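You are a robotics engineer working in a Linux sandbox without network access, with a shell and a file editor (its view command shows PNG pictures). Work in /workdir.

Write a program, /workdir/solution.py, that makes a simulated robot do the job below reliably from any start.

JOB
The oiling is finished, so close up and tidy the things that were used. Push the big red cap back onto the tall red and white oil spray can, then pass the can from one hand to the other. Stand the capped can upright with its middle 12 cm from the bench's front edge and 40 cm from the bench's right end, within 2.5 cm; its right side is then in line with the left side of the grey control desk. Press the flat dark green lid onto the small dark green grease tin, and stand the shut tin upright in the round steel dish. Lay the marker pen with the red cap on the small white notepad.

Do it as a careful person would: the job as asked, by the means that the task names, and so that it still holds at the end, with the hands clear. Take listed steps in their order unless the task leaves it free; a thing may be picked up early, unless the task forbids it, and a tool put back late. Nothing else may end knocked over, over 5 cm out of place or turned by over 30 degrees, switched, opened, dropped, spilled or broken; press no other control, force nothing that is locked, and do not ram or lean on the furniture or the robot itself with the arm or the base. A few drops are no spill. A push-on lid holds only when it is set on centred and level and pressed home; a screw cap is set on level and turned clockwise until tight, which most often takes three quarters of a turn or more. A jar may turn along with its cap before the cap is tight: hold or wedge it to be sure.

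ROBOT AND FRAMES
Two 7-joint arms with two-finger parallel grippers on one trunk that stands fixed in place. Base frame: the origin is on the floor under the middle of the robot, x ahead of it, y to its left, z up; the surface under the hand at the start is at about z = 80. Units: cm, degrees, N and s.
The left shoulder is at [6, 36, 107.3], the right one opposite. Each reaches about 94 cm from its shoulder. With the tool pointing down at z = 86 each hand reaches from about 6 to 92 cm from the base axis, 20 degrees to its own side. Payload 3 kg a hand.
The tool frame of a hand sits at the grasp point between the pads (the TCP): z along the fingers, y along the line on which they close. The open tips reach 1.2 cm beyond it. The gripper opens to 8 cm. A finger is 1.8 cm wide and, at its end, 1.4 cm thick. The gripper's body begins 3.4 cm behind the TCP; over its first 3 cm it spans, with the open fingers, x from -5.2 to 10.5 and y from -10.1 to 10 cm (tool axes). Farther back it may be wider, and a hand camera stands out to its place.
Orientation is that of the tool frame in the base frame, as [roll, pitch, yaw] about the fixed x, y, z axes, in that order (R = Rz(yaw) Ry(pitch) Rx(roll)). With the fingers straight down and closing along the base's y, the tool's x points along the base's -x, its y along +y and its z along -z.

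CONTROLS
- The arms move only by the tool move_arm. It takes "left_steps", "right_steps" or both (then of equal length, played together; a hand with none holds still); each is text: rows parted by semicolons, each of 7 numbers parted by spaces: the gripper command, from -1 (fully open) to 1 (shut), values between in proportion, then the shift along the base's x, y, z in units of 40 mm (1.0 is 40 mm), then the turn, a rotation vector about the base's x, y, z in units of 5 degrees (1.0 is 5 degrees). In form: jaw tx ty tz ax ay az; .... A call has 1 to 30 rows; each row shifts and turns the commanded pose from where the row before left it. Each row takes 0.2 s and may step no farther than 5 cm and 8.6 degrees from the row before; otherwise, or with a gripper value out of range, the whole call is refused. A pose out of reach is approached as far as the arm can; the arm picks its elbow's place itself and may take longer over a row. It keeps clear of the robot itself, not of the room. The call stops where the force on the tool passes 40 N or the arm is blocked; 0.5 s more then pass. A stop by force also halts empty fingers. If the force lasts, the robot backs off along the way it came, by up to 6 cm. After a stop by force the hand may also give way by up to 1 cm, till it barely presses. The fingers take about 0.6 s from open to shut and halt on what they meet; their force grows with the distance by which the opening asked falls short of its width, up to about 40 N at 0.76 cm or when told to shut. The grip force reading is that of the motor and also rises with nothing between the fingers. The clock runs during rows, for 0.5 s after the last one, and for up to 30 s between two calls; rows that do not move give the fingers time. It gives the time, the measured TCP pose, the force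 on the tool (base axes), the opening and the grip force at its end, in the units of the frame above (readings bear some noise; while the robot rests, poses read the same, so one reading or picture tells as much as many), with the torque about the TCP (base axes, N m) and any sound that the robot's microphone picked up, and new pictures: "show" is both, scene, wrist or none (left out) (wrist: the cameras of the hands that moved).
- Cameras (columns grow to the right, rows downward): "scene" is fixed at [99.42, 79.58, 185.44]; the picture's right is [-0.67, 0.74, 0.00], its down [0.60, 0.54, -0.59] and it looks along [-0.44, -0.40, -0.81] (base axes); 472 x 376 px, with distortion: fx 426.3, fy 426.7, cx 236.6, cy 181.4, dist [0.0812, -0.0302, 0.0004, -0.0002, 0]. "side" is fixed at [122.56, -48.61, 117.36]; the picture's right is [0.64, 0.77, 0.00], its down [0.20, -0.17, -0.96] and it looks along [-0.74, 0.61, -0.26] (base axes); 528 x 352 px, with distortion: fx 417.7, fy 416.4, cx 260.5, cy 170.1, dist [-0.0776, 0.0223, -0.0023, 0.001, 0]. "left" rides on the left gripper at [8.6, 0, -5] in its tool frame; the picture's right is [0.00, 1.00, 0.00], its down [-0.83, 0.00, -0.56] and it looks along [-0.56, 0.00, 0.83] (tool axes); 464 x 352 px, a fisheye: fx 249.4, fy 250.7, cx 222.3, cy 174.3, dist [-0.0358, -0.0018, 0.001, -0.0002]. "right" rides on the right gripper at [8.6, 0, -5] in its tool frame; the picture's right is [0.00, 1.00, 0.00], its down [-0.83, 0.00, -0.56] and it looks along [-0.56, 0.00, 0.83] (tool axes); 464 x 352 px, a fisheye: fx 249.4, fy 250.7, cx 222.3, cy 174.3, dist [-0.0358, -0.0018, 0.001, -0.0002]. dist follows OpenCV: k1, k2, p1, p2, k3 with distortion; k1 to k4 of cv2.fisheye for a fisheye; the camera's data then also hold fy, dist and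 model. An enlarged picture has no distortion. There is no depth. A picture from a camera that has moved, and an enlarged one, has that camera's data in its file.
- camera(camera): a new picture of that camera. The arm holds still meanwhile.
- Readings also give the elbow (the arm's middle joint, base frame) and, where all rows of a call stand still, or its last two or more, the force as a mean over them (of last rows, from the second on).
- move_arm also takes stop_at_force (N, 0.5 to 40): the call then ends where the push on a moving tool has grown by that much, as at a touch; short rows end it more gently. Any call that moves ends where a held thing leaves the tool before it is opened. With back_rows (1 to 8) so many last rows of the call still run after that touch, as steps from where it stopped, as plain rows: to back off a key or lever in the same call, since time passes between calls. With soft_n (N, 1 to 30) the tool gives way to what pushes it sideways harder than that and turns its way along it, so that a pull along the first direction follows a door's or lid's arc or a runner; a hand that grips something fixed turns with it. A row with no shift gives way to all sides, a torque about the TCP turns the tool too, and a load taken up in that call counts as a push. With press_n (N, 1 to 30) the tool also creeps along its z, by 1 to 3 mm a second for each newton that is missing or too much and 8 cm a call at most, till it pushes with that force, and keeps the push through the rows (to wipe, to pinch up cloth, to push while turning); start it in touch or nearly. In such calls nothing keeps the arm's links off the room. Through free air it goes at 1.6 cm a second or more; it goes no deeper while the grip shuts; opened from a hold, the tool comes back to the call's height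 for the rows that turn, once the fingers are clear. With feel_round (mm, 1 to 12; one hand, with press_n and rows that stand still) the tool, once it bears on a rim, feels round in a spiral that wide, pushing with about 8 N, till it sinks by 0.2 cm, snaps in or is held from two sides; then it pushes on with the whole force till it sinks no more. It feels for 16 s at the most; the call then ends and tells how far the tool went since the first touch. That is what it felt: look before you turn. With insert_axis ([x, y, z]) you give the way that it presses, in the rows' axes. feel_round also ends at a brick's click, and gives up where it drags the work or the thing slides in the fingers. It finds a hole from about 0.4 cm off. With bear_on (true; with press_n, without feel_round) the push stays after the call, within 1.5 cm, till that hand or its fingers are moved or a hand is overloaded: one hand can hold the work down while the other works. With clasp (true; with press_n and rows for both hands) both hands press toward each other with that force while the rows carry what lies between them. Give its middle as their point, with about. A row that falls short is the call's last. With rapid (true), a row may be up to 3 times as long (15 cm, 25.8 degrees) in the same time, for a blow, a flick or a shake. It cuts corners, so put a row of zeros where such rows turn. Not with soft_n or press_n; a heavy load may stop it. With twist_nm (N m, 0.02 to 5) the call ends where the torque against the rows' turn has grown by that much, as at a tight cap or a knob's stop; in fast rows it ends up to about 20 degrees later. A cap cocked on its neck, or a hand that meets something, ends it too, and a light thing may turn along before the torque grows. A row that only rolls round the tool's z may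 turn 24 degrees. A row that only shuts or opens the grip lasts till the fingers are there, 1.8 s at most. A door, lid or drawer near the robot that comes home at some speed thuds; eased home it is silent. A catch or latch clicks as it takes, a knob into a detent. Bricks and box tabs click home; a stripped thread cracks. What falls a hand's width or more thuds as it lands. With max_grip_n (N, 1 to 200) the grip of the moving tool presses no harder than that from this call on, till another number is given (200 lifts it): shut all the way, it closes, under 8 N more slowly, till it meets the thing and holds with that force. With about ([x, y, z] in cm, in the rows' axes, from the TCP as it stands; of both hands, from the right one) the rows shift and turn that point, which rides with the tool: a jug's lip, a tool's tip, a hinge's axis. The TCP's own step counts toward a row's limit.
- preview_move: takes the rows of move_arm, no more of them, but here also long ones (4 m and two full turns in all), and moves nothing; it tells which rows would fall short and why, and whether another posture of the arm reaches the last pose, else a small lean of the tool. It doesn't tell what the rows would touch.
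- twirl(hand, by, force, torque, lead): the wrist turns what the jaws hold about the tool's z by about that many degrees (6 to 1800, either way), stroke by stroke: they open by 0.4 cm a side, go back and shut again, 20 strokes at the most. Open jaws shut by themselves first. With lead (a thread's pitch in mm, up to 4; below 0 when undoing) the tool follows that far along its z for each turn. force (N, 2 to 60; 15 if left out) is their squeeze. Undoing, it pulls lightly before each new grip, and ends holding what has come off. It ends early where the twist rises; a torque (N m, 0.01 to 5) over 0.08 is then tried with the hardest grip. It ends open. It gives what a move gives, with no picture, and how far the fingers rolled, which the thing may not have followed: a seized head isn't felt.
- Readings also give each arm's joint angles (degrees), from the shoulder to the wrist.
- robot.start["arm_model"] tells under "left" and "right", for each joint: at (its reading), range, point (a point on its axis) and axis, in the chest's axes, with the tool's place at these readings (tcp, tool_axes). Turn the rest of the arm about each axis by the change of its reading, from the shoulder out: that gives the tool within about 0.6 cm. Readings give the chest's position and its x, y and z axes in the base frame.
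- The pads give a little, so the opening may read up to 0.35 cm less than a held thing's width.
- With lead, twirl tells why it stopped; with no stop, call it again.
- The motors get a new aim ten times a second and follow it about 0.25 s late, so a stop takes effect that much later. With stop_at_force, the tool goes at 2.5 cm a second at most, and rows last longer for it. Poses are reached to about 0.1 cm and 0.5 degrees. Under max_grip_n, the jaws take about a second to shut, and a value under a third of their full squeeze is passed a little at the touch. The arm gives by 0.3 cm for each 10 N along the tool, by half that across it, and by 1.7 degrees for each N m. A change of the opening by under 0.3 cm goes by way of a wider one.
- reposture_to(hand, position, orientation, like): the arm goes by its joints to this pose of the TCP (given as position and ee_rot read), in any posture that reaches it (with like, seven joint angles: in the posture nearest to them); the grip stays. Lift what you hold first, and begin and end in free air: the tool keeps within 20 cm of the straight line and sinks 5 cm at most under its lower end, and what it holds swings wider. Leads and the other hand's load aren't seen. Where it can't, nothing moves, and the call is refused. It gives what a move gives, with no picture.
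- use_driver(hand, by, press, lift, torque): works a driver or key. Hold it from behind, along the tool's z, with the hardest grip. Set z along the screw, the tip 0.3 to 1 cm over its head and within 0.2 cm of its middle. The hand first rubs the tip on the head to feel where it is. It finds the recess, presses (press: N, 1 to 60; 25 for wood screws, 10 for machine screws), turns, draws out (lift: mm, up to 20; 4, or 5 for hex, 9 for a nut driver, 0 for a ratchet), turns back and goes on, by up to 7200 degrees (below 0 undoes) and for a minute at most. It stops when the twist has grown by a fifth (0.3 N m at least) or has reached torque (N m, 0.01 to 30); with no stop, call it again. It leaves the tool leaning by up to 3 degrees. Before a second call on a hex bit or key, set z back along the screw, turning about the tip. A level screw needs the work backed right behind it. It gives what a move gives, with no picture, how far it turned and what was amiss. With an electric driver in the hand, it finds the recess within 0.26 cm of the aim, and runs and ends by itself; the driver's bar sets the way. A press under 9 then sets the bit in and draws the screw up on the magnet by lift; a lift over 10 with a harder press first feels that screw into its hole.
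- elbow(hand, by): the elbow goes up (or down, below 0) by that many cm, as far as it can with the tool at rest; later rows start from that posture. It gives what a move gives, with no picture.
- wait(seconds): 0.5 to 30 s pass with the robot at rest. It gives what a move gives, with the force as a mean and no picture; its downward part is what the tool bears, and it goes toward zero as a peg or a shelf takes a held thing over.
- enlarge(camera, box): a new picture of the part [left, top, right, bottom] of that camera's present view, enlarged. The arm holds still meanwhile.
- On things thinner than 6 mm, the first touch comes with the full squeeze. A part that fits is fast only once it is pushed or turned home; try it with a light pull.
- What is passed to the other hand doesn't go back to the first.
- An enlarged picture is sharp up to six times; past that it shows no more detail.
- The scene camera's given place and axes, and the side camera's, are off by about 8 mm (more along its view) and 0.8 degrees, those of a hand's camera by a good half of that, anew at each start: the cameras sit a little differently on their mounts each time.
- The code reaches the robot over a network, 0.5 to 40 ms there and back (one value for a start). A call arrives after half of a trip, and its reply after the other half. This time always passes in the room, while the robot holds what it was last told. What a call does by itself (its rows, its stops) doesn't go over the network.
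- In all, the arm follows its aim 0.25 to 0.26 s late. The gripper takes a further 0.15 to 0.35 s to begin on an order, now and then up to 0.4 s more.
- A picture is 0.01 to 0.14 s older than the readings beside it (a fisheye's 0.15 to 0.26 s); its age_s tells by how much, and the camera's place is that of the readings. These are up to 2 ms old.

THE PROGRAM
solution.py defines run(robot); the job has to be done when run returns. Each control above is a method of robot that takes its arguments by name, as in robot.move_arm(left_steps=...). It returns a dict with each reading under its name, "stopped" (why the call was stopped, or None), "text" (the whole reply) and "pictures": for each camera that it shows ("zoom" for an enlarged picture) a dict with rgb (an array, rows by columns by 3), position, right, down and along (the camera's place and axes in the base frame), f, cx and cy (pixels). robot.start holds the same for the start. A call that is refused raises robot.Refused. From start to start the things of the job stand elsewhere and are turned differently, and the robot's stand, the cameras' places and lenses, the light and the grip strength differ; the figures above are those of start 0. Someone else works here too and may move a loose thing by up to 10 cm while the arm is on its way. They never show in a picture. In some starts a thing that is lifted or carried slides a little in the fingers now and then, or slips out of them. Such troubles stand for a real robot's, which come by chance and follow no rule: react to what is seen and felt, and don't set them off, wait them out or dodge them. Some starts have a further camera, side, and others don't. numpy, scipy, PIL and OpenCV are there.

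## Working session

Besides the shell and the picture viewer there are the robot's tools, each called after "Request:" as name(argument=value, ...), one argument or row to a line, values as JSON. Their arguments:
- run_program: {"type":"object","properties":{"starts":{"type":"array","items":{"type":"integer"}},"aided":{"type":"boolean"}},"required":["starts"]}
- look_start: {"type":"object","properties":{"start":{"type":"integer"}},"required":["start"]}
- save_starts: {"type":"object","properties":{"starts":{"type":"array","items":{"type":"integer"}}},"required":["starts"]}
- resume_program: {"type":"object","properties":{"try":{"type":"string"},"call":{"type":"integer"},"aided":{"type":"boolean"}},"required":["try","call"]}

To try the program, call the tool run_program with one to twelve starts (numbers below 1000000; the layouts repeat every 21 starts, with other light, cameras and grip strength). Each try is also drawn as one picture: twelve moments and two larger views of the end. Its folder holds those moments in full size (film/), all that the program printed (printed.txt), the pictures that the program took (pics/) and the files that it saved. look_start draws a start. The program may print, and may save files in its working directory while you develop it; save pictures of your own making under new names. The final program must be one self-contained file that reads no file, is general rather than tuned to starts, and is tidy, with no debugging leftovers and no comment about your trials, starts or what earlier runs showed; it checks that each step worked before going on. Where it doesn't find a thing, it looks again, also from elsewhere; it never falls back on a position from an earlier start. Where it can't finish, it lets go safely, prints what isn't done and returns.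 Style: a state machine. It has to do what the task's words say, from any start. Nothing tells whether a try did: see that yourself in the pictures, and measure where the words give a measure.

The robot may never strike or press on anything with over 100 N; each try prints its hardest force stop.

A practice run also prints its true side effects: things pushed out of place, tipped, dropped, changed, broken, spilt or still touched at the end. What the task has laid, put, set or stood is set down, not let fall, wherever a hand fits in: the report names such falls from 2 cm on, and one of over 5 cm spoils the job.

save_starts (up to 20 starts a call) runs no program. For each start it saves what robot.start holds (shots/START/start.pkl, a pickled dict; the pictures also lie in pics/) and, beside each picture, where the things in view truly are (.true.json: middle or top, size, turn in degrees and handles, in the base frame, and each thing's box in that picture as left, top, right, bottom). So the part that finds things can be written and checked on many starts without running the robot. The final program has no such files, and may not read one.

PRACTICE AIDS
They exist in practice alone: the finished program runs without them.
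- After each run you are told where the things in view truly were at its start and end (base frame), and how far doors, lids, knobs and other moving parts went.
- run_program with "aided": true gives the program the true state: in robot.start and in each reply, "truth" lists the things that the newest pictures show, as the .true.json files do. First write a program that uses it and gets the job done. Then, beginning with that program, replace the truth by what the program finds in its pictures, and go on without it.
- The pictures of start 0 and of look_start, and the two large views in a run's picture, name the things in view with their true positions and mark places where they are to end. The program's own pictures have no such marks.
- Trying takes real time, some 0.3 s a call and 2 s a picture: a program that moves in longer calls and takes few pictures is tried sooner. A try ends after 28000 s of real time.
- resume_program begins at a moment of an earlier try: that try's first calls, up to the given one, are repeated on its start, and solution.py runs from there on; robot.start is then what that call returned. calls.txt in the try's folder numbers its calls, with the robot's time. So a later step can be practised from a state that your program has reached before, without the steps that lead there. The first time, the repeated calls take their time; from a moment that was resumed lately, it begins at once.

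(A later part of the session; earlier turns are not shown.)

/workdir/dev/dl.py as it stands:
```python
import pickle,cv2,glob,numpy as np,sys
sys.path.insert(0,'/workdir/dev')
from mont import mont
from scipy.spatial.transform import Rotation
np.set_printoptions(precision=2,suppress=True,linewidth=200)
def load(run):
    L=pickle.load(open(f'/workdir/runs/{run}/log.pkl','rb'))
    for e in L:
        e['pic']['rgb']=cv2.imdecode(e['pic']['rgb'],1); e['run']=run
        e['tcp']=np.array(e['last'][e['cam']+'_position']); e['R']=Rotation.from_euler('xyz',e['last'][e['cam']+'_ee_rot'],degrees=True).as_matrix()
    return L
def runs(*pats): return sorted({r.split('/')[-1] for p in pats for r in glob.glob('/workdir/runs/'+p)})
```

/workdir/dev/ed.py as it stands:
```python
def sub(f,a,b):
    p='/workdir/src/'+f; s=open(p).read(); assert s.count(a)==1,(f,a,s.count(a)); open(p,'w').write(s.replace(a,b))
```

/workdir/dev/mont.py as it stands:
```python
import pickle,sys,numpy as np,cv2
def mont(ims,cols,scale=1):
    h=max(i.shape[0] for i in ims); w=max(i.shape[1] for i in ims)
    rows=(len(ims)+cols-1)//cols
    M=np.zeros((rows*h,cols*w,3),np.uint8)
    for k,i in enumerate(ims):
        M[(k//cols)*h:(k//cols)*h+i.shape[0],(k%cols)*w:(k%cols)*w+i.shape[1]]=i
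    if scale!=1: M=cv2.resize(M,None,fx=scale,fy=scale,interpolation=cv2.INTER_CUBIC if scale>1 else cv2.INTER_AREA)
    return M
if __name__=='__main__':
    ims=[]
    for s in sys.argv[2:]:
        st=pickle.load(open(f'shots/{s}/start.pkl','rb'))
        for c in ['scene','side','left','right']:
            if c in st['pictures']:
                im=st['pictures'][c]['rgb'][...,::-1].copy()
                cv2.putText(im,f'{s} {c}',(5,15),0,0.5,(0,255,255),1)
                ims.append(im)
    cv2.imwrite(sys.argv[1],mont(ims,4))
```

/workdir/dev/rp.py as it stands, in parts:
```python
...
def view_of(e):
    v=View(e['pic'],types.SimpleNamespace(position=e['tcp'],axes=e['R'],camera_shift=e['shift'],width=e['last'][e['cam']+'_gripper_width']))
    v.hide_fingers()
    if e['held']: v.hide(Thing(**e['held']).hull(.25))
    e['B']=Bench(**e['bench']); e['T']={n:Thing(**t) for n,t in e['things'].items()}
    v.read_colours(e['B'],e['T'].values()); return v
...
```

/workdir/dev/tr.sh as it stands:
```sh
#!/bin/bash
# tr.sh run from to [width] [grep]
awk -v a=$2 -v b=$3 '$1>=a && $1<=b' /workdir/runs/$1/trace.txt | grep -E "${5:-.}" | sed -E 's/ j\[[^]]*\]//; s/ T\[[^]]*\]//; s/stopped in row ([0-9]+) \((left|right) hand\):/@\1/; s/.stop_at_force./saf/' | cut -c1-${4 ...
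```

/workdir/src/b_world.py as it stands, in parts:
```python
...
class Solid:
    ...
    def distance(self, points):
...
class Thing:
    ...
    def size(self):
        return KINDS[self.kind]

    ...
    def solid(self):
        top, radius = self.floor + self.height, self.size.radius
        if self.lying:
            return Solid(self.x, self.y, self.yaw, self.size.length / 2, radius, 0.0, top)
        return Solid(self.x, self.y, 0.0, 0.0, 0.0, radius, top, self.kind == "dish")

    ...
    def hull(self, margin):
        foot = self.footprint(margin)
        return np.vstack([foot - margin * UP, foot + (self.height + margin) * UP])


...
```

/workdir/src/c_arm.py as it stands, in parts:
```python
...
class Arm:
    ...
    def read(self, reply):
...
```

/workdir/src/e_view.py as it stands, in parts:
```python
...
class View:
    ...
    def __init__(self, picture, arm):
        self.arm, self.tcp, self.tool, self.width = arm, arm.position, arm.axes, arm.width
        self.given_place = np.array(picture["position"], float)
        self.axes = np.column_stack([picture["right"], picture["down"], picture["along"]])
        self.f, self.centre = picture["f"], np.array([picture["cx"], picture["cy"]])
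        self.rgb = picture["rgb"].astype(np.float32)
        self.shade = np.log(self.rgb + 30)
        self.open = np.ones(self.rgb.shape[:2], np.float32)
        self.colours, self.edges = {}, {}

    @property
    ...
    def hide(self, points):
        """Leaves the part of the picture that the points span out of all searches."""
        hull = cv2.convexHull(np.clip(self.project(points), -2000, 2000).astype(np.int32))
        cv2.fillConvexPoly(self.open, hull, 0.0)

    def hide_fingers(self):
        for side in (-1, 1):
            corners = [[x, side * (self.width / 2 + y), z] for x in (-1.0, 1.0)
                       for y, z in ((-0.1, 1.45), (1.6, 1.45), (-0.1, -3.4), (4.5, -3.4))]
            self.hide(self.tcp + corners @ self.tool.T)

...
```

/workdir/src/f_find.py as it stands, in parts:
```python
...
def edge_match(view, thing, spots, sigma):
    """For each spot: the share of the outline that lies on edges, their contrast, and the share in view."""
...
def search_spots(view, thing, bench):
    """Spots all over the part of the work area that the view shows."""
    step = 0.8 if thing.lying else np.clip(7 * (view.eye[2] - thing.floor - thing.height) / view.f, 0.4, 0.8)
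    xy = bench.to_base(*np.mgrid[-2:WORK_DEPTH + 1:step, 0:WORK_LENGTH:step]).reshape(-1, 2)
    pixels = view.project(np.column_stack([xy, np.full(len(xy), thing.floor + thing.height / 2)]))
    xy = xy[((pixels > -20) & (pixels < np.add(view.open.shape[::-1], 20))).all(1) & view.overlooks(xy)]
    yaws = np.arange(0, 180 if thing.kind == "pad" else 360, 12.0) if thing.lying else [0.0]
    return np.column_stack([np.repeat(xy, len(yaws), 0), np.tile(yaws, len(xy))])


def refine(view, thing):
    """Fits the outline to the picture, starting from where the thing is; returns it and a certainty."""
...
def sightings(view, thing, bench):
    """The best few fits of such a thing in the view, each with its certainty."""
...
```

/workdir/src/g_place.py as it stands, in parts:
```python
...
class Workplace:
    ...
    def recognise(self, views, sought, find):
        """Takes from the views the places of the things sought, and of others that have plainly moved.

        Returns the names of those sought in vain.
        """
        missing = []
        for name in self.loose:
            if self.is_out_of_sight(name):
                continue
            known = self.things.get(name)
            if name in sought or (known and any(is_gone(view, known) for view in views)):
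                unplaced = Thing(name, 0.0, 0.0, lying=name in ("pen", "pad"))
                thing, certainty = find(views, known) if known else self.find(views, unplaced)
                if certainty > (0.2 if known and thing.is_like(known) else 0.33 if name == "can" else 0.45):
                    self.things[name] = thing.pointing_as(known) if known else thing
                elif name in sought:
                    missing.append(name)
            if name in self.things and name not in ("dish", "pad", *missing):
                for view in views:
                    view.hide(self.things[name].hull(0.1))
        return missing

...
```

```bash
cd /workdir && dev/tr.sh 043_start12 150 260 200 'seen|pic'; python3 - <<'E'
import pickle,cv2,numpy as np
L=pickle.load(open('runs/043_start12/log.pkl','rb'))
ims=[]
for e in L:
    if 180<=e['n']<=196:
        im=cv2.imdecode(e['pic']['rgb'],1)[...,::-1]
        print(e['n'],e['tag'],im.shape,{k:(round(v['x'],1),round(v['y'],1)) for k,v in e['things'].items()})
        ims.append(im)
print(len(ims))
cv2.imwrite('dev/a.png',np.hstack(ims[-2:]))
E
cat dev/rp.py dev/offl.py | head -80
```

```text
151 pic right survey/_look_round/look_round
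156 pic left survey/_look_round/look_round
159 pic left survey/_look_round/look_round
159   seen dish [-0.07 -0.05], pad [0.07 0.42], cap [ 0.05 -0.18] tilt 90 LYING 290, can [ 0.23 -0.26], tin [0.17 0.51], pen [0.07 0.27], lid [-0.2   0.34] missing []
160 t373.5 turn_over/pick/travel/move l n19  -> [69.64, 38.54, 101.11] [-179.9, 0.0, -70.4] w8.01 F[-0.3, -1.0, -0.8]  
161 t374.3 turn_over/pick/travel/descend/move l n1  -> [69.6, 38.51, 101.18] [-179.9, 0.0, -70.4] w8.01 F[-0.5, -0.1, -0.9]  
162 t378.4 turn_over/pick/travel/descend/feel l n18 {saf: 5.0} -> [69.56, 38.6, 92.37] [-179.9, 0.0, -70.4] w8.01 F[-0.8, 0.3, -0.5]  
163 t379.2 turn_over/pick/look_again l n1  -> [69.56, 38.6, 92.38] [-179.9, 0.0, -70.4] w8.01 F[0.02, 0.03, 0.15]  
164 pic left turn_over/pick/look_again
164   seen cap [-0.    0.02] tilt 90 LYING 290 missing []
165 t380.6 turn_over/pick/descend/move l n1  -> [69.51, 38.75, 92.52] [-179.9, 0.0, -69.6] w8.01 F[1.1, -1.0, 0.5]  
166 t382.7 turn_over/pick/descend/feel l n8 {saf: 5.0} -> [69.49, 38.71, 88.72] [-179.9, 0.0, -69.6] w8.01 F[-0.1, -0.3, 0.1]  
167 t383.5 turn_over/pick/look_again l n1  -> [69.5, 38.72, 88.75] [-179.9, 0.0, -69.6] w8.01 F[0.17, 0.01, -0.06]  
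168 pic left turn_over/pick/look_again
168   seen cap [-0.1   0.27] tilt 90 LYING 290 missing []
169 t384.6 turn_over/pick/settle l n1  -> [69.46, 38.82, 88.84] [-179.9, 0.0, -69.6] w8.01 F[0.4, 0.3, -0.7]  
170 t385.4 turn_over/pick/settle l n1  -> [69.42, 38.93, 88.71] [-179.9, 0.0, -70.1] w8.01 F[1.1, 0.9, -0.4]  
171 t388.7 turn_over/pick/feel l n14 {saf: 5.0} -> [69.5, 39.13, 83.79] [-179.9, 0.0, -70.1] w8.01 F[0.0, 0.0, 0.7]  
172 t389.5 turn_over/pick/settle l n1  -> [69.54, 38.98, 83.9] [-179.9, 0.0, -70.1] w8.01 F[-0.2, 0.0, 0.2]  
173 t391.1 turn_over/pick/close/set_opening l n1  -> [69.54, 38.99, 83.89] [-179.9, 0.0, -70.1] w6.38 F[0.28, -0.06, -0.06]  
184 pic right survey/_look_round/look_round
187 pic right survey/_look_round/look_round
192 pic left survey/_look_round/look_round
195 pic left survey/_look_round/look_round
195   seen dish [0.25 0.25], pad [0.04 0.37], cap [-0.02 -0.21], can [-13.11  15.78], tin [0.15 0.49], pen [0.02 0.19], lid [-0.2   0.36] missing []
202 pic right survey/_look_round/look_round
206 pic right survey/_look_round/look_round
212 pic left survey/_look_round/look_round
215 pic left survey/_look_round/look_round
215   seen dish [-0.02 -0.05], pad [0.02 0.4 ], cap [ 0.   -0.23], can [-12.59  15.88], tin [0.12 0.51], pen [0.04 0.24], lid [-0.2   0.36] missing []
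222 pic right survey/_look_round/look_round
225 pic right survey/_look_round/look_round
230 pic left survey/_look_round/look_round
233 pic left survey/_look_round/look_round
233   seen dish [-0.07 -0.03], pad [0.14 0.4 ], cap [ 0.   -0.21], can [-13.26  15.48], tin [0.25 0.51], pen [0.29 0.22], lid [-0.2   0.34] missing []
240 pic right survey/_look_round/look_round
243 pic right survey/_look_round/look_round
248 pic left survey/_look_round/look_round
251 pic left survey/_look_round/look_round
251   seen dish [-0.07 -0.05], pad [0.07 0.4 ], cap [-0.02 -0.26], can [-0.09 -0.33], tin [0.17 0.46], pen [0.02 0.22], lid [-0.22  0.36] missing []
252 t616.6 cap_can/pick/travel/move l n7  -> [63.1, 40.56, 101.23] [179.9, -0.4, 165.2] w7.97 F[0.1, 0.0, -0.3]  
253 t617.3 cap_can/pick/travel/descend/move l n1  -> [63.08, 40.56, 101.32] [180.0, -0.3, 165.2] w7.97 F[-0.8, -0.2, 0.5]  
254 t622.5 cap_can/pick/travel/descend/feel l n23 {saf: 5.0} -> [63.09, 40.5, 90.2] [180.0, -0.3, 165.2] w7.97 F[-0.3, -0.1, 0.5]  
255 t623.2 cap_can/pick/look_again l n1  -> [63.09, 40.51, 90.22] [180.0, -0.3, 165.2] w7.97 F[0.24, -0.08, -0.06]  
256 pic left cap_can/pick/look_again
256   seen cap [-0.05 -0.08] missing []
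257 t624.1 cap_can/pick/descend/move l n1  -> [63.18, 40.64, 90.22] [180.0, -0.3, 165.2] w7.97 F[0.5, 0.9, -0.7]  
258 t626.1 cap_can/pick/descend/feel l n7 {saf: 5.0} -> [63.14, 40.7, 86.67] [180.0, -0.3, 165.2] w7.97 F[-0.2, 0.6, -0.2]  
259 t626.8 cap_can/pick/look_again l n1  -> [63.14, 40.71, 86.69] [180.0, -0.3, 165.2] w7.97 F[-0.14, -0.1, 0.29]  
260 pic left cap_can/pick/look_again
260   seen cap [-0.07 -0.06] missing []
184 survey/_look_round/look_round (464, 464, 3) {'dish': (56.1, 21.2), 'pad': (56.0, -12.7), 'cap': (63.3, 40.5), 'can': (75.9, 25.1), 'tin': (52.9, 1.3), 'pen': (70.1, -6.6), 'lid': (71.9, -16.7)}
187 survey/_look_round/look_round (464, 464, 3) {'dish': (56.1, 21.2), 'pad': (56.0, -12.7), 'cap': (63.3, 40.5), 'can': (75.9, 25.1), 'tin': (52.9, 1.3), 'pen': (70.1, -6.6), 'lid': (71.9, -16.7)}
192 survey/_look_round/look_round (464, 464, 3) {'dish': (56.1, 21.2), 'pad': (56.0, -12.7), 'cap': (63.3, 40.5), 'can': (75.9, 25.1), 'tin': (52.9, 1.3), 'pen': (70.1, -6.6), 'lid': (71.9, -16.7)}
195 survey/_look_round/look_round (464, 464, 3) {'dish': (56.1, 21.2), 'pad': (56.0, -12.7), 'cap': (63.3, 40.5), 'can': (75.9, 25.1), 'tin': (52.9, 1.3), 'pen': (70.1, -6.6), 'lid': (71.9, -16.7)}
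4
import sys,types,time; sys.path.insert(0,'/workdir/dev')
from dl import *
exec(''.join(open(f).read() for f in sorted(glob.glob('/workdir/src/*.py'))))
def view_of(e):
    v=View(e['pic'],types.SimpleNamespace(position=e['tcp'],axes=e['R'],camera_shift=e['shift'],width=e['last'][e['cam']+'_gripper_width']))
    v.hide_fingers()
    if e['held']: v.hide(Thing(**e['held']).hull(.25))
    e['B']=Bench(**e['bench']); e['T']={n:Thing(**t) for n,t in e['things'].items()}
    v.read_colours(e['B'],e['T'].values()); return v
def draw(v,ths,bright=1):
    im=np.clip(v.rgb[...,::-1]*bright,0,255).astype(np.uint8).copy(); im[v.open<.5]//=2
    for th in ths:
        P,T,W=outline(th,np.array([[th.x,th.y,th.yaw]]),v.eye)
        for p,w in zip(v.project(P[0]),W[0]):
            if w>0 and abs(p).max()<2000: cv2.circle(im,tuple(np.round(p).astype(int)),1,(0,255,255),-1)
    return im
if __name__=='__main__':
    ims=[]
    for a in sys.argv[1:]:
        run,n,name=a.split(':'); e=[e for e in load(run) if e['n']==int(n)][0]; v=view_of(e); t=e['truth'].get(name); th=e['T'].get(name) or Thing(name,*t['centre'][:2],t['yaw'],name in('pen','pad'))
        F=sightings(v,th,e['B']); sp=np.array([[th.x,th.y,th.yaw]])
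        print(a,[(f[0].xy,round(f[0].yaw),round(f[1],2)) for f in F],'known',th.xy,'colour',colour_match(v,th,sp),'edge',np.ravel(edge_match(v,th,sp,.8)),e['truth'].get(name,{}).get('centre'))
        ims.append(draw(v,[f[0] for f in F[:1]] or [th]))
    cv2.imwrite('/workdir/dev/a.png',mont(ims,min(3,len(ims))))
import sys,pickle,time,types,glob
exec(''.join(open(f).read() for f in sorted(glob.glob('/workdir/src/*.py'))))
np.set_printoptions(precision=2,suppress=True,linewidth=200)
L=pickle.load(open('/workdir/dev/layouts.pkl','rb'))
def setup(s):
    robot=types.SimpleNamespace(start=pickle.load(open(f'/workdir/shots/{s}/start.pkl','rb')))
    l=L[s]; j=Job(robot); j.bench=Bench(*l['bench'][:2],0); l.setdefault('cap',(j.bench.x+21,j.bench.y+80,0))
    j.things={n:Thing(n,*l[n],lying=n in('pen','pad')) for n in l if n!='bench'}
    return j
def put_arm(arm,pose):
    for part in np.linspace(0,1,12)[1:]:
        q,_=arm.linkage.follow(arm.joints[None],(arm.pose+part*(pose-arm.pose))[None],3); arm.joints=q[0]
    arm.pose=pose.copy(); arm.position=pose[:3].copy()
```

View /workdir/dev/a.png

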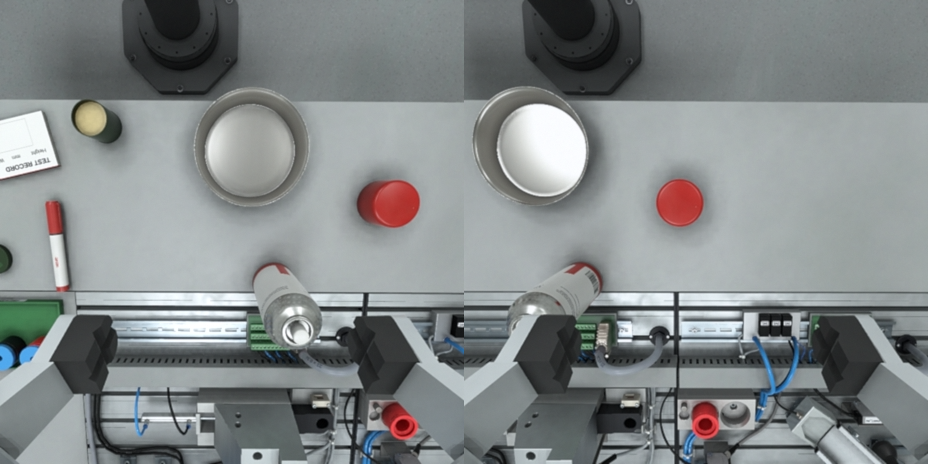

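```bash
cd /workdir && cat dev/dl.py; cat > dev/t4.py <<'E'
import sys; sys.argv=sys.argv[:1]
exec(open('/workdir/dev/rp.py').read().split("if __name__")[0])
L=load('043_start12')
for a,b in((180,196),(200,216),(238,252),(150,160)):
    es=[e for e in L if a<=e['n']<=b]
    vs=[view_of(e) for e in es]
    T=es[0]['T']
    for v in vs: v.hide(T['cap'].hull(.1))
    for e,v in zip(es,vs):
        f,c=refine(v,T['can'])
        S=sightings(v,T['can'],e['B'])
        print(e['n'],'known',f.xy,round(c,2),[(s[0].xy,round(s[1],2),np.ravel(edge_match(v,s[0],np.array([[s[0].x,s[0].y,0]]),.8)).round(2)) for s in S])
        for form in (replace(T['can'],lying=True),):
            print('     lying',[(s[0].xy,round(s[1],2)) for s in sightings(v,form,e['B'])])
E
python3 dev/t4.py
```

```text
import pickle,cv2,glob,numpy as np,sys
sys.path.insert(0,'/workdir/dev')
from mont import mont
from scipy.spatial.transform import Rotation
np.set_printoptions(precision=2,suppress=True,linewidth=200)
def load(run):
    L=pickle.load(open(f'/workdir/runs/{run}/log.pkl','rb'))
    for e in L:
        e['pic']['rgb']=cv2.imdecode(e['pic']['rgb'],1); e['run']=run
        e['tcp']=np.array(e['last'][e['cam']+'_position']); e['R']=Rotation.from_euler('xyz',e['last'][e['cam']+'_ee_rot'],degrees=True).as_matrix()
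    return L
def runs(*pats): return sorted({r.split('/')[-1] for p in pats for r in glob.glob('/workdir/runs/'+p)})
184 known [74.68 23.89] 0.0 [(array([68.07, -4.46]), 0.07, array([0.08, 0.05, 0.98])), (array([ 54.53, -24.51]), 0.1, array([0.1 , 0.05, 1.  ])), (array([ 55.91, -15.13]), 0.15, array([0.39, 0.12, 1.  ]))]
     lying [(array([67.92, -5.52]), 0.2), (array([72.42, -0.91]), 0.11), (array([ 64.13, -16.36]), 0.17)]
187 known [76.33 25.79] 0.28 [(array([76.33, 25.78]), 0.28, array([0.82, 0.29, 0.36])), (array([54.71, -0.11]), 0.23, array([0.29, 0.08, 1.  ])), (array([67.52, -9.99]), 0.17, array([0.26, 0.09, 1.  ]))]
     lying [(array([77.52, 26.72]), 0.18), (array([ 65.17, -14.01]), 0.16), (array([ 69.32, -11.4 ]), 0.2)]
192 known [75.83 25.14] 0.49 [(array([75.84, 25.14]), 0.49, array([0.62, 0.2 , 1.  ])), (array([57.7 , 18.79]), 0.24, array([0.37, 0.1 , 1.  ])), (array([59.5, 21.4]), 0.2, array([0.31, 0.08, 1.  ]))]
     lying [(array([55.21, -8.  ]), 0.28), (array([61.94, 44.6 ]), 0.13), (array([73.92, 43.11]), 0.17)]
195 known [76.15 24.74] 0.29 [(array([62.34, 40.81]), 0.46, array([0.6 , 0.09, 0.66])), (array([75.62, 25.18]), 0.37, array([0.72, 0.2 , 0.49])), (array([62.45, 40.4 ]), 0.48, array([0.58, 0.1 , 0.71]))]
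     lying [(array([77.54, 23.19]), 0.17), (array([74.  , 15.41]), 0.19), (array([60.86, 36.23]), 0.17)]
202 known [61.34 39.93] 0.0 [(array([68.09, -4.56]), 0.06, array([0.07, 0.05, 0.94])), (array([ 54.52, -24.5 ]), 0.11, array([0.11, 0.05, 1.  ])), (array([65.66, -4.99]), 0.04, array([0.05, 0.04, 1.  ]))]
     lying [(array([67.77, -5.47]), 0.21), (array([ 65.18, -16.26]), 0.16), (array([72.47, -0.86]), 0.13)]
206 known [61.34 39.93] 0.0 [(array([76.35, 25.79]), 0.28, array([0.82, 0.29, 0.36])), (array([54.62,  0.52]), 0.3, array([0.31, 0.08, 1.  ])), (array([ 67.65, -10.08]), 0.16, array([0.25, 0.09, 1.  ]))]
     lying [(array([77.47, 26.67]), 0.17), (array([ 63.64, -13.51]), 0.19), (array([ 69.47, -11.43]), 0.17)]
212 known [62.01 40.43] 0.05 [(array([75.95, 25.14]), 0.44, array([0.58, 0.2 , 1.  ])), (array([57.91, 18.83]), 0.23, array([0.37, 0.1 , 1.  ])), (array([58.67, 21.42]), 0.18, array([0.3 , 0.08, 1.  ]))]
     lying [(array([55.26, -7.8 ]), 0.27), (array([63.56, 44.79]), 0.16), (array([73.94, 43.01]), 0.12)]
215 known [63.11 41.28] 0.5 [(array([62.45, 40.61]), 0.5, array([0.61, 0.1 , 0.72])), (array([75.61, 25.19]), 0.37, array([0.69, 0.2 , 0.51]))]
     lying [(array([77.54, 23.24]), 0.17), (array([58.28, 40.09]), 0.12), (array([73.98, 15.46]), 0.18)]
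240 known [61.19 39.63] 0.0 [(array([68.38, -4.74]), 0.07, array([0.08, 0.05, 1.  ])), (array([ 54.62, -24.44]), 0.09, array([0.09, 0.05, 1.  ])), (array([ 56.04, -15.1 ]), 0.15, array([0.39, 0.12, 1.  ]))]
     lying [(array([72.44, -1.44]), 0.07), (array([68.17, -5.52]), 0.19), (array([ 65.3 , -16.29]), 0.16)]
243 known [61.19 39.63] 0.0 [(array([76.65, 26.27]), 0.27, array([0.79, 0.29, 0.36])), (array([54.75, -0.23]), 0.26, array([0.32, 0.08, 1.  ])), (array([ 66.32, -10.71]), 0.17, array([0.26, 0.1 , 1.  ]))]
     lying [(array([77.39, 26.62]), 0.19), (array([ 65.24, -14.01]), 0.18), (array([ 69.42, -11.45]), 0.19)]
248 known [63.01 39.81] 0.09 [(array([75.61, 25.07]), 0.53, array([0.65, 0.2 , 1.  ])), (array([57.68, 18.92]), 0.22, array([0.34, 0.1 , 1.  ])), (array([59.39, 21.69]), 0.21, array([0.33, 0.08, 1.  ]))]
     lying [(array([73.81, 43.11]), 0.12), (array([64.14, 44.84]), 0.17), (array([62.94, 44.92]), 0.15)]
251 known [62.71 41.31] 0.49 [(array([62.71, 41.32]), 0.47, array([0.62, 0.09, 0.66])), (array([75.63, 25.17]), 0.36, array([0.71, 0.2 , 0.48])), (array([62.4 , 40.59]), 0.44, array([0.56, 0.09, 0.68]))]
     lying [(array([77.49, 23.14]), 0.16), (array([69.91, 41.8 ]), 0.15), (array([73.98, 15.68]), 0.17)]
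151 known [76.38 25.84] 0.29 [(array([54.69, -0.14]), 0.26, array([0.31, 0.08, 1.  ])), (array([ 67.62, -10.1 ]), 0.16, array([0.24, 0.09, 1.  ])), (array([76.29, 25.74]), 0.28, array([0.83, 0.29, 0.36]))]
     lying [(array([77.34, 26.42]), 0.17), (array([ 63.67, -13.46]), 0.19), (array([ 69.32, -11.38]), 0.21)]
156 known [75.93 25.14] 0.46 [(array([75.93, 25.14]), 0.46, array([0.58, 0.2 , 1.  ])), (array([70.93, 41.21]), 0.14, array([0.32, 0.11, 0.54])), (array([57.7 , 18.89]), 0.22, array([0.36, 0.1 , 1.  ]))]
     lying [(array([72.56, 42.96]), 0.19), (array([55.21, -7.9 ]), 0.25), (array([73.5 , 45.63]), 0.11)]
159 known [75.61 25.22] 0.39 [(array([75.6 , 25.21]), 0.39, array([0.72, 0.2 , 0.51])), (array([68.15, 39.98]), 0.22, array([0.49, 0.1 , 0.73])), (array([66.82, 41.18]), 0.14, array([0.38, 0.1 , 0.58]))]
     lying [(array([77.61, 23.07]), 0.12), (array([72.75, 41.56]), 0.33), (array([73.71, 30.21]), 0.05)]
```

```bash
cd /workdir && python3 - <<'E'
exec(open('/workdir/dev/ed.py').read())
sub('e_view.py','''        self.colours, self.edges = {}, {}
''','''        self.colours, self.edges, self.taken = {}, {}, []
''')
sub('e_view.py','''    def hide_fingers(self):
''','''    def hide_found(self, thing):
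        """Nothing else is to be sought behind the thing, or in its place."""
        self.hide(thing.hull(0.1))
        self.taken.append(thing.solid())

    def hide_fingers(self):
''')
sub('f_find.py','''    yaws = np.arange(0, 180 if thing.kind''','''    for solid in view.taken:
        xy = xy[solid.distance(np.pad(xy, ((0, 0), (0, 1)), constant_values=thing.floor)) > thing.size.radius / 2]
    yaws = np.arange(0, 180 if thing.kind''')
sub('g_place.py','''                    view.hide(self.things[name].hull(0.1))
''','''                    view.hide_found(self.things[name])
''')
E
sed -i "s/for v in vs: v.hide(T\['cap'\].hull(.1))/for v in vs: v.hide_found(T['cap'])/" dev/t4.py && python3 dev/t4.py | grep known; sed -i 's/^INJECT=.*/INJECT=dict(cap=1,lid=1)/' dev/inject2.py; ./build.sh "dev/hook.py dev/inject2.py"
```

```text
184 known [74.68 23.89] 0.0 [(array([68.07, -4.46]), 0.07, array([0.08, 0.05, 0.98])), (array([ 54.53, -24.51]), 0.1, array([0.1 , 0.05, 1.  ])), (array([ 55.91, -15.13]), 0.15, array([0.39, 0.12, 1.  ]))]
187 known [76.33 25.79] 0.28 [(array([76.33, 25.78]), 0.28, array([0.82, 0.29, 0.36])), (array([54.71, -0.11]), 0.23, array([0.29, 0.08, 1.  ])), (array([67.52, -9.99]), 0.17, array([0.26, 0.09, 1.  ]))]
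192 known [75.83 25.14] 0.49 [(array([75.84, 25.14]), 0.49, array([0.62, 0.2 , 1.  ])), (array([57.7 , 18.79]), 0.24, array([0.37, 0.1 , 1.  ])), (array([59.5, 21.4]), 0.2, array([0.31, 0.08, 1.  ]))]
195 known [76.15 24.74] 0.29 [(array([75.62, 25.18]), 0.37, array([0.72, 0.2 , 0.49]))]
202 known [61.34 39.93] 0.0 [(array([68.09, -4.56]), 0.06, array([0.07, 0.05, 0.94])), (array([ 54.52, -24.5 ]), 0.11, array([0.11, 0.05, 1.  ])), (array([65.66, -4.99]), 0.04, array([0.05, 0.04, 1.  ]))]
206 known [61.34 39.93] 0.0 [(array([76.35, 25.79]), 0.28, array([0.82, 0.29, 0.36])), (array([54.62,  0.52]), 0.3, array([0.31, 0.08, 1.  ])), (array([ 67.65, -10.08]), 0.16, array([0.25, 0.09, 1.  ]))]
212 known [62.01 40.43] 0.05 [(array([75.95, 25.14]), 0.44, array([0.58, 0.2 , 1.  ])), (array([57.91, 18.83]), 0.23, array([0.37, 0.1 , 1.  ])), (array([58.67, 21.42]), 0.18, array([0.3 , 0.08, 1.  ]))]
215 known [63.11 41.28] 0.5 [(array([75.61, 25.19]), 0.37, array([0.69, 0.2 , 0.51]))]
240 known [61.19 39.63] 0.0 [(array([68.38, -4.74]), 0.07, array([0.08, 0.05, 1.  ])), (array([ 54.62, -24.44]), 0.09, array([0.09, 0.05, 1.  ])), (array([ 56.04, -15.1 ]), 0.15, array([0.39, 0.12, 1.  ]))]
243 known [61.19 39.63] 0.0 [(array([76.65, 26.27]), 0.27, array([0.79, 0.29, 0.36])), (array([54.75, -0.23]), 0.26, array([0.32, 0.08, 1.  ])), (array([ 66.32, -10.71]), 0.17, array([0.26, 0.1 , 1.  ]))]
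248 known [63.01 39.81] 0.09 [(array([75.61, 25.07]), 0.53, array([0.65, 0.2 , 1.  ])), (array([57.68, 18.92]), 0.22, array([0.34, 0.1 , 1.  ])), (array([59.39, 21.69]), 0.21, array([0.33, 0.08, 1.  ]))]
251 known [62.71 41.31] 0.49 [(array([75.63, 25.17]), 0.36, array([0.71, 0.2 , 0.48]))]
151 known [76.38 25.84] 0.29 [(array([54.69, -0.14]), 0.26, array([0.31, 0.08, 1.  ])), (array([ 67.62, -10.1 ]), 0.16, array([0.24, 0.09, 1.  ])), (array([76.29, 25.74]), 0.28, array([0.83, 0.29, 0.36]))]
156 known [75.93 25.14] 0.46 [(array([75.93, 25.14]), 0.46, array([0.58, 0.2 , 1.  ])), (array([57.7 , 18.89]), 0.22, array([0.36, 0.1 , 1.  ])), (array([58.51, 21.51]), 0.2, array([0.34, 0.08, 1.  ]))]
159 known [75.61 25.22] 0.39 [(array([75.6 , 25.21]), 0.39, array([0.72, 0.2 , 0.51])), (array([70.93, 36.  ]), 0.1, array([0.15, 0.11, 0.81]))]
```

Request:
run_program(
  starts=[2,5,12,16],
  aided=true,
)

```text
start 2: the program ran to its end; ended at 682 s after 419 calls; force stops 0; side effects: none; picture: runs/044_start2/film.png
truly, at the start (base frame, cm): penetrating oil can middle [74.3, 24.3, 88.1], turned -111.0 degrees; front of the bench top [63.2, 40.0, 80.0], turned -90.0 degrees; grease tin middle [73.7, 5.7, 82.5], turned -139.0 degrees; parts dish top [60.8, 14.9, 81.4], turned -178.0 degrees; marker pen middle [73.0, -16.0, 80.9], turned -90.0 degrees; pad of test records middle [64.1, -16.6, 80.4], turned -111.0 degrees; grease tin lid middle [72.0, -2.0, 80.5], turned -90.0 degrees; end cap middle [86.5, -15.6, 82.9], turned -50.0 degrees; end cap middle [86.7, -10.6, 82.9], turned -90.0 degrees; end cap middle [86.7, -20.6, 82.9], turned -10.0 degrees; tray of finished cylinders middle [84.2, -15.5, 80.6], turned -90.0 degrees; finished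 cylinder middle [86.5, -15.6, 81.5], turned -50.0 degrees; finished cylinder middle [86.7, -10.6, 81.5], turned -90.0 degrees; finished cylinder middle [86.7, -20.6, 81.5], turned -10.0 degrees; lid middle [70.0, 40.0, 82.3], turned -90.0 degrees; reject tray middle [84.2, -32.0, 80.6], turned -90.0 degrees
truly, at the end (base frame, cm): penetrating oil can middle [61.1, 0.0, 88.1], turned 157.0 degrees; front of the bench top [63.2, 40.0, 80.0], turned -90.0 degrees; grease tin middle [60.7, 14.9, 83.9], turned 176.0 degrees; parts dish top [60.8, 14.9, 81.4], turned -178.0 degrees; marker pen middle [64.0, -16.7, 81.7], turned -111.0 degrees; pad of test records middle [64.2, -16.6, 80.4], turned -111.0 degrees; grease tin lid middle [60.7, 14.9, 86.2], turned -152.0 degrees
truly, parts that move: spring feeder slide slides from 0 (shut) to 66 (open) mm: 0 at the start, 0 to 0 on the way, 0 at the end; upper coils slides from 0 (shut) to 8 (open) mm: 0 at the start, 0 to 0 on the way, 0 at the end; cap pusher slides from 0 (shut) to 83 (open) mm: 0 at the start, 0 to 0 on the way, 0 at the end
   inject cap off 1.0 call 70
cap_can: injected drop
   at call 70
   off 88 cap [0.6 1.4] [72.5, 25.3, 95.2] 29
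       88 cap [72.5, 25.3, 95.2] t29 -> P
make_room: the cap does not keep still
   at call 115
   off 135 cap [0.7 1.4] [72.5, 25.3, 95.2] 29
       135 cap [72.5, 25.3, 95.2] t29 -> P
   inject lid off 0.4 call 253
shut_tin: injected drop
   at call 253
       271 lid [74.3, 5.2, 85.2] t20 -> P
lay_pen: the pen slipped out of the right hand
   at call 361
       379 
       417 
The job is done.

start 5: the program ran to its end; ended at 574 s after 342 calls; force stops 0; side effects: none; picture: runs/044_start5/film.png
truly, at the start (base frame, cm): penetrating oil can middle [72.3, 24.4, 88.1], turned 39.0 degrees; front of the bench top [63.2, 35.0, 80.0], turned -90.0 degrees; grease tin middle [75.8, 2.5, 82.5], turned -51.0 degrees; parts dish top [56.2, 11.7, 81.4], turned -10.0 degrees; marker pen middle [68.8, -20.5, 80.9], turned -96.0 degrees; pad of test records middle [56.1, -18.0, 80.4], turned -8.0 degrees; grease tin lid middle [72.0, -7.0, 80.5], turned -90.0 degrees; lid middle [70.0, 35.0, 82.3], turned -90.0 degrees; steel parts dish middle [56.2, 11.7, 82.1], turned -10.0 degrees; end cap middle [86.5, -20.6, 82.9], turned -50.0 degrees; tray of finished cylinders middle [84.2, -20.5, 80.6], turned -90.0 degrees; end cap middle [86.7, -15.7, 82.9], turned -90.0 degrees
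truly, at the end (base frame, cm): penetrating oil can middle [61.6, -5.1, 88.1], turned -32.0 degrees; front of the bench top [63.2, 35.0, 80.0], turned -90.0 degrees; grease tin middle [55.9, 11.6, 83.9], turned -52.0 degrees; parts dish top [56.2, 11.7, 81.4], turned -10.0 degrees; marker pen middle [55.8, -17.9, 81.7], turned -173.0 degrees; pad of test records middle [56.1, -18.0, 80.4], turned -8.0 degrees; grease tin lid middle [55.9, 11.6, 86.2], turned 43.0 degrees
truly, parts that move: spring feeder slide slides from 0 (shut) to 66 (open) mm: 0 at the start, 0 to 0 on the way, 0 at the end; upper coils slides from 0 (shut) to 8 (open) mm: 0 at the start, 0 to 0 on the way, 0 at the end
   inject cap off 1.1 call 48
cap_can: injected drop
   at call 48
       66 cap [73.8, 26.5, 95.5] t41 -> P
make_room: the cap is not seen where it was
   at call 73
       94 cap [73.8, 26.5, 95.5] t41 -> P
   inject lid off 0.6 call 205
shut_tin: injected drop
   at call 205
       224 lid [75.3, 3.2, 85.2] t20 -> P
       340 
The job is done.

start 12: the program ran to its end; ended at 1177 s after 748 calls; force stops 0; side effects: none; picture: runs/044_start12/film.png
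truly, at the start (base frame, cm): penetrating oil can middle [75.7, 25.4, 88.1], turned 79.0 degrees; front of the bench top [63.2, 40.0, 80.0], turned -90.0 degrees; grease tin middle [52.7, 0.8, 82.5], turned 6.0 degrees; parts dish top [56.2, 21.3, 81.4], turned -32.0 degrees; marker pen middle [70.0, -6.9, 80.9], turned -178.0 degrees; pad of test records middle [55.9, -13.1, 80.4], turned -77.0 degrees; steel parts dish middle [56.2, 21.3, 82.1], turned -32.0 degrees; grease tin lid middle [72.0, -2.0, 80.5], turned -90.0 degrees; lid middle [70.0, 40.0, 82.3], turned -90.0 degrees
truly, at the end (base frame, cm): penetrating oil can middle [61.4, 0.5, 88.1], turned 39.0 degrees; front of the bench top [63.2, 40.0, 80.0], turned -90.0 degrees; grease tin middle [55.8, 21.2, 83.9], turned 6.0 degrees; parts dish top [56.2, 21.3, 81.4], turned -32.0 degrees; marker pen middle [56.1, -13.1, 81.7], turned 102.0 degrees; pad of test records middle [55.9, -13.1, 80.4], turned -77.0 degrees; grease tin lid middle [55.8, 21.2, 86.2], turned -166.0 degrees; steel parts dish middle [56.2, 21.3, 82.1], turned -32.0 degrees
truly, parts that move: upper coils slides from 0 (shut) to 8 (open) mm: 0 at the start, 0 to 0 on the way, 0 at the end; spring feeder slide slides from 0 (shut) to 66 (open) mm: 0 at the start, 0 to 0 on the way, 0 at the end
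   inject cap off 0.8 call 70
cap_can: injected drop
   at call 70
       88 cap [76.3, 27.5, 95.3] t33 -> P
make_room: the cap is not seen where it was
   at call 102
       122 cap [76.3, 27.5, 95.3] t33 -> P
make_room: the cap does not keep still
   at call 157
       177 cap [76.3, 27.5, 95.3] t33 -> P
make_room: the cap does not keep still
   at call 212
       232 cap [76.3, 27.5, 95.3] t33 -> P
make_room: the cap does not keep still
   at call 267
       287 cap [76.3, 27.5, 95.3] t33 -> P
make_room: the cap does not keep still
   at call 318
       338 cap [76.3, 27.5, 95.3] t33 -> P
make_room: the cap does not keep still
   at call 369
       389 cap [76.3, 27.5, 95.3] t33 -> P
make_room: the cap does not keep still
   at call 424
       445 cap [76.3, 27.5, 95.3] t33 -> P
make_room: the cap does not keep still
   at call 481
       501 cap [76.3, 27.5, 95.3] t33 -> P
   inject lid off 0.2 call 612
shut_tin: injected drop
   at call 612
       630 lid [52.2, 0.8, 85.3] t18 -> P
       746 
The job is done.

start 16: the program ran to its end; ended at 846 s after 454 calls; force stops 0; side effects: none; picture: runs/044_start16/film.png
truly, at the start (base frame, cm): penetrating oil can middle [80.2, 23.7, 88.1], turned 51.0 degrees; front of the bench top [68.2, 35.0, 80.0], turned -90.0 degrees; grease tin middle [75.4, 11.2, 82.5], turned -123.0 degrees; parts dish top [62.5, 15.3, 81.4], turned -5.0 degrees; marker pen middle [78.0, -21.0, 80.9], turned -90.0 degrees; pad of test records middle [68.7, -20.8, 80.4], turned -173.0 degrees; grease tin lid middle [77.0, -7.0, 80.5], turned -90.0 degrees; steel parts dish middle [62.5, 15.3, 82.1], turned -5.0 degrees; end cap middle [91.7, -15.7, 82.9], turned -90.0 degrees; end cap middle [91.5,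 -20.6, 82.9], turned -50.0 degrees; tray of finished cylinders middle [89.2, -20.5, 80.6], turned -90.0 degrees; end cap middle [91.7, -25.7, 82.9], turned -10.0 degrees; finished cylinder middle [91.7, -15.7, 81.5], turned -90.0 degrees; finished cylinder middle [91.5, -20.6, 81.5], turned -50.0 degrees
truly, at the end (base frame, cm): penetrating oil can middle [66.4, -5.3, 88.1], turned -50.0 degrees; front of the bench top [68.2, 35.0, 80.0], turned -90.0 degrees; grease tin middle [62.5, 15.4, 83.9], turned -122.0 degrees; parts dish top [62.5, 15.3, 81.4], turned -5.0 degrees; marker pen middle [68.7, -20.9, 81.7], turned 8.0 degrees; pad of test records middle [68.8, -20.8, 80.4], turned -173.0 degrees; grease tin lid middle [62.5, 15.4, 86.2], turned 121.0 degrees
truly, parts that move: upper coils slides from 0 (shut) to 8 (open) mm: 0 at the start, 0 to 0 on the way, 0 at the end; spring feeder slide slides from 0 (shut) to 66 (open) mm: 0 at the start, 0 to 0 on the way, 0 at the end
make_room: the lid slipped out of the right hand
   at call 46
       64 
cap_can: the cap slipped out of the left hand
   at call 119
       139 
   inject cap off 1.0 call 157
cap_can: injected drop
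   at call 157
       175 cap [80.2, 23.6, 95.4] t0 -> P
   inject lid off 0.5 call 283
shut_tin: injected drop
   at call 283
       301 lid [81.2, 7.7, 80.5] t180 -> U
       356 
       452 
The job is done.
```

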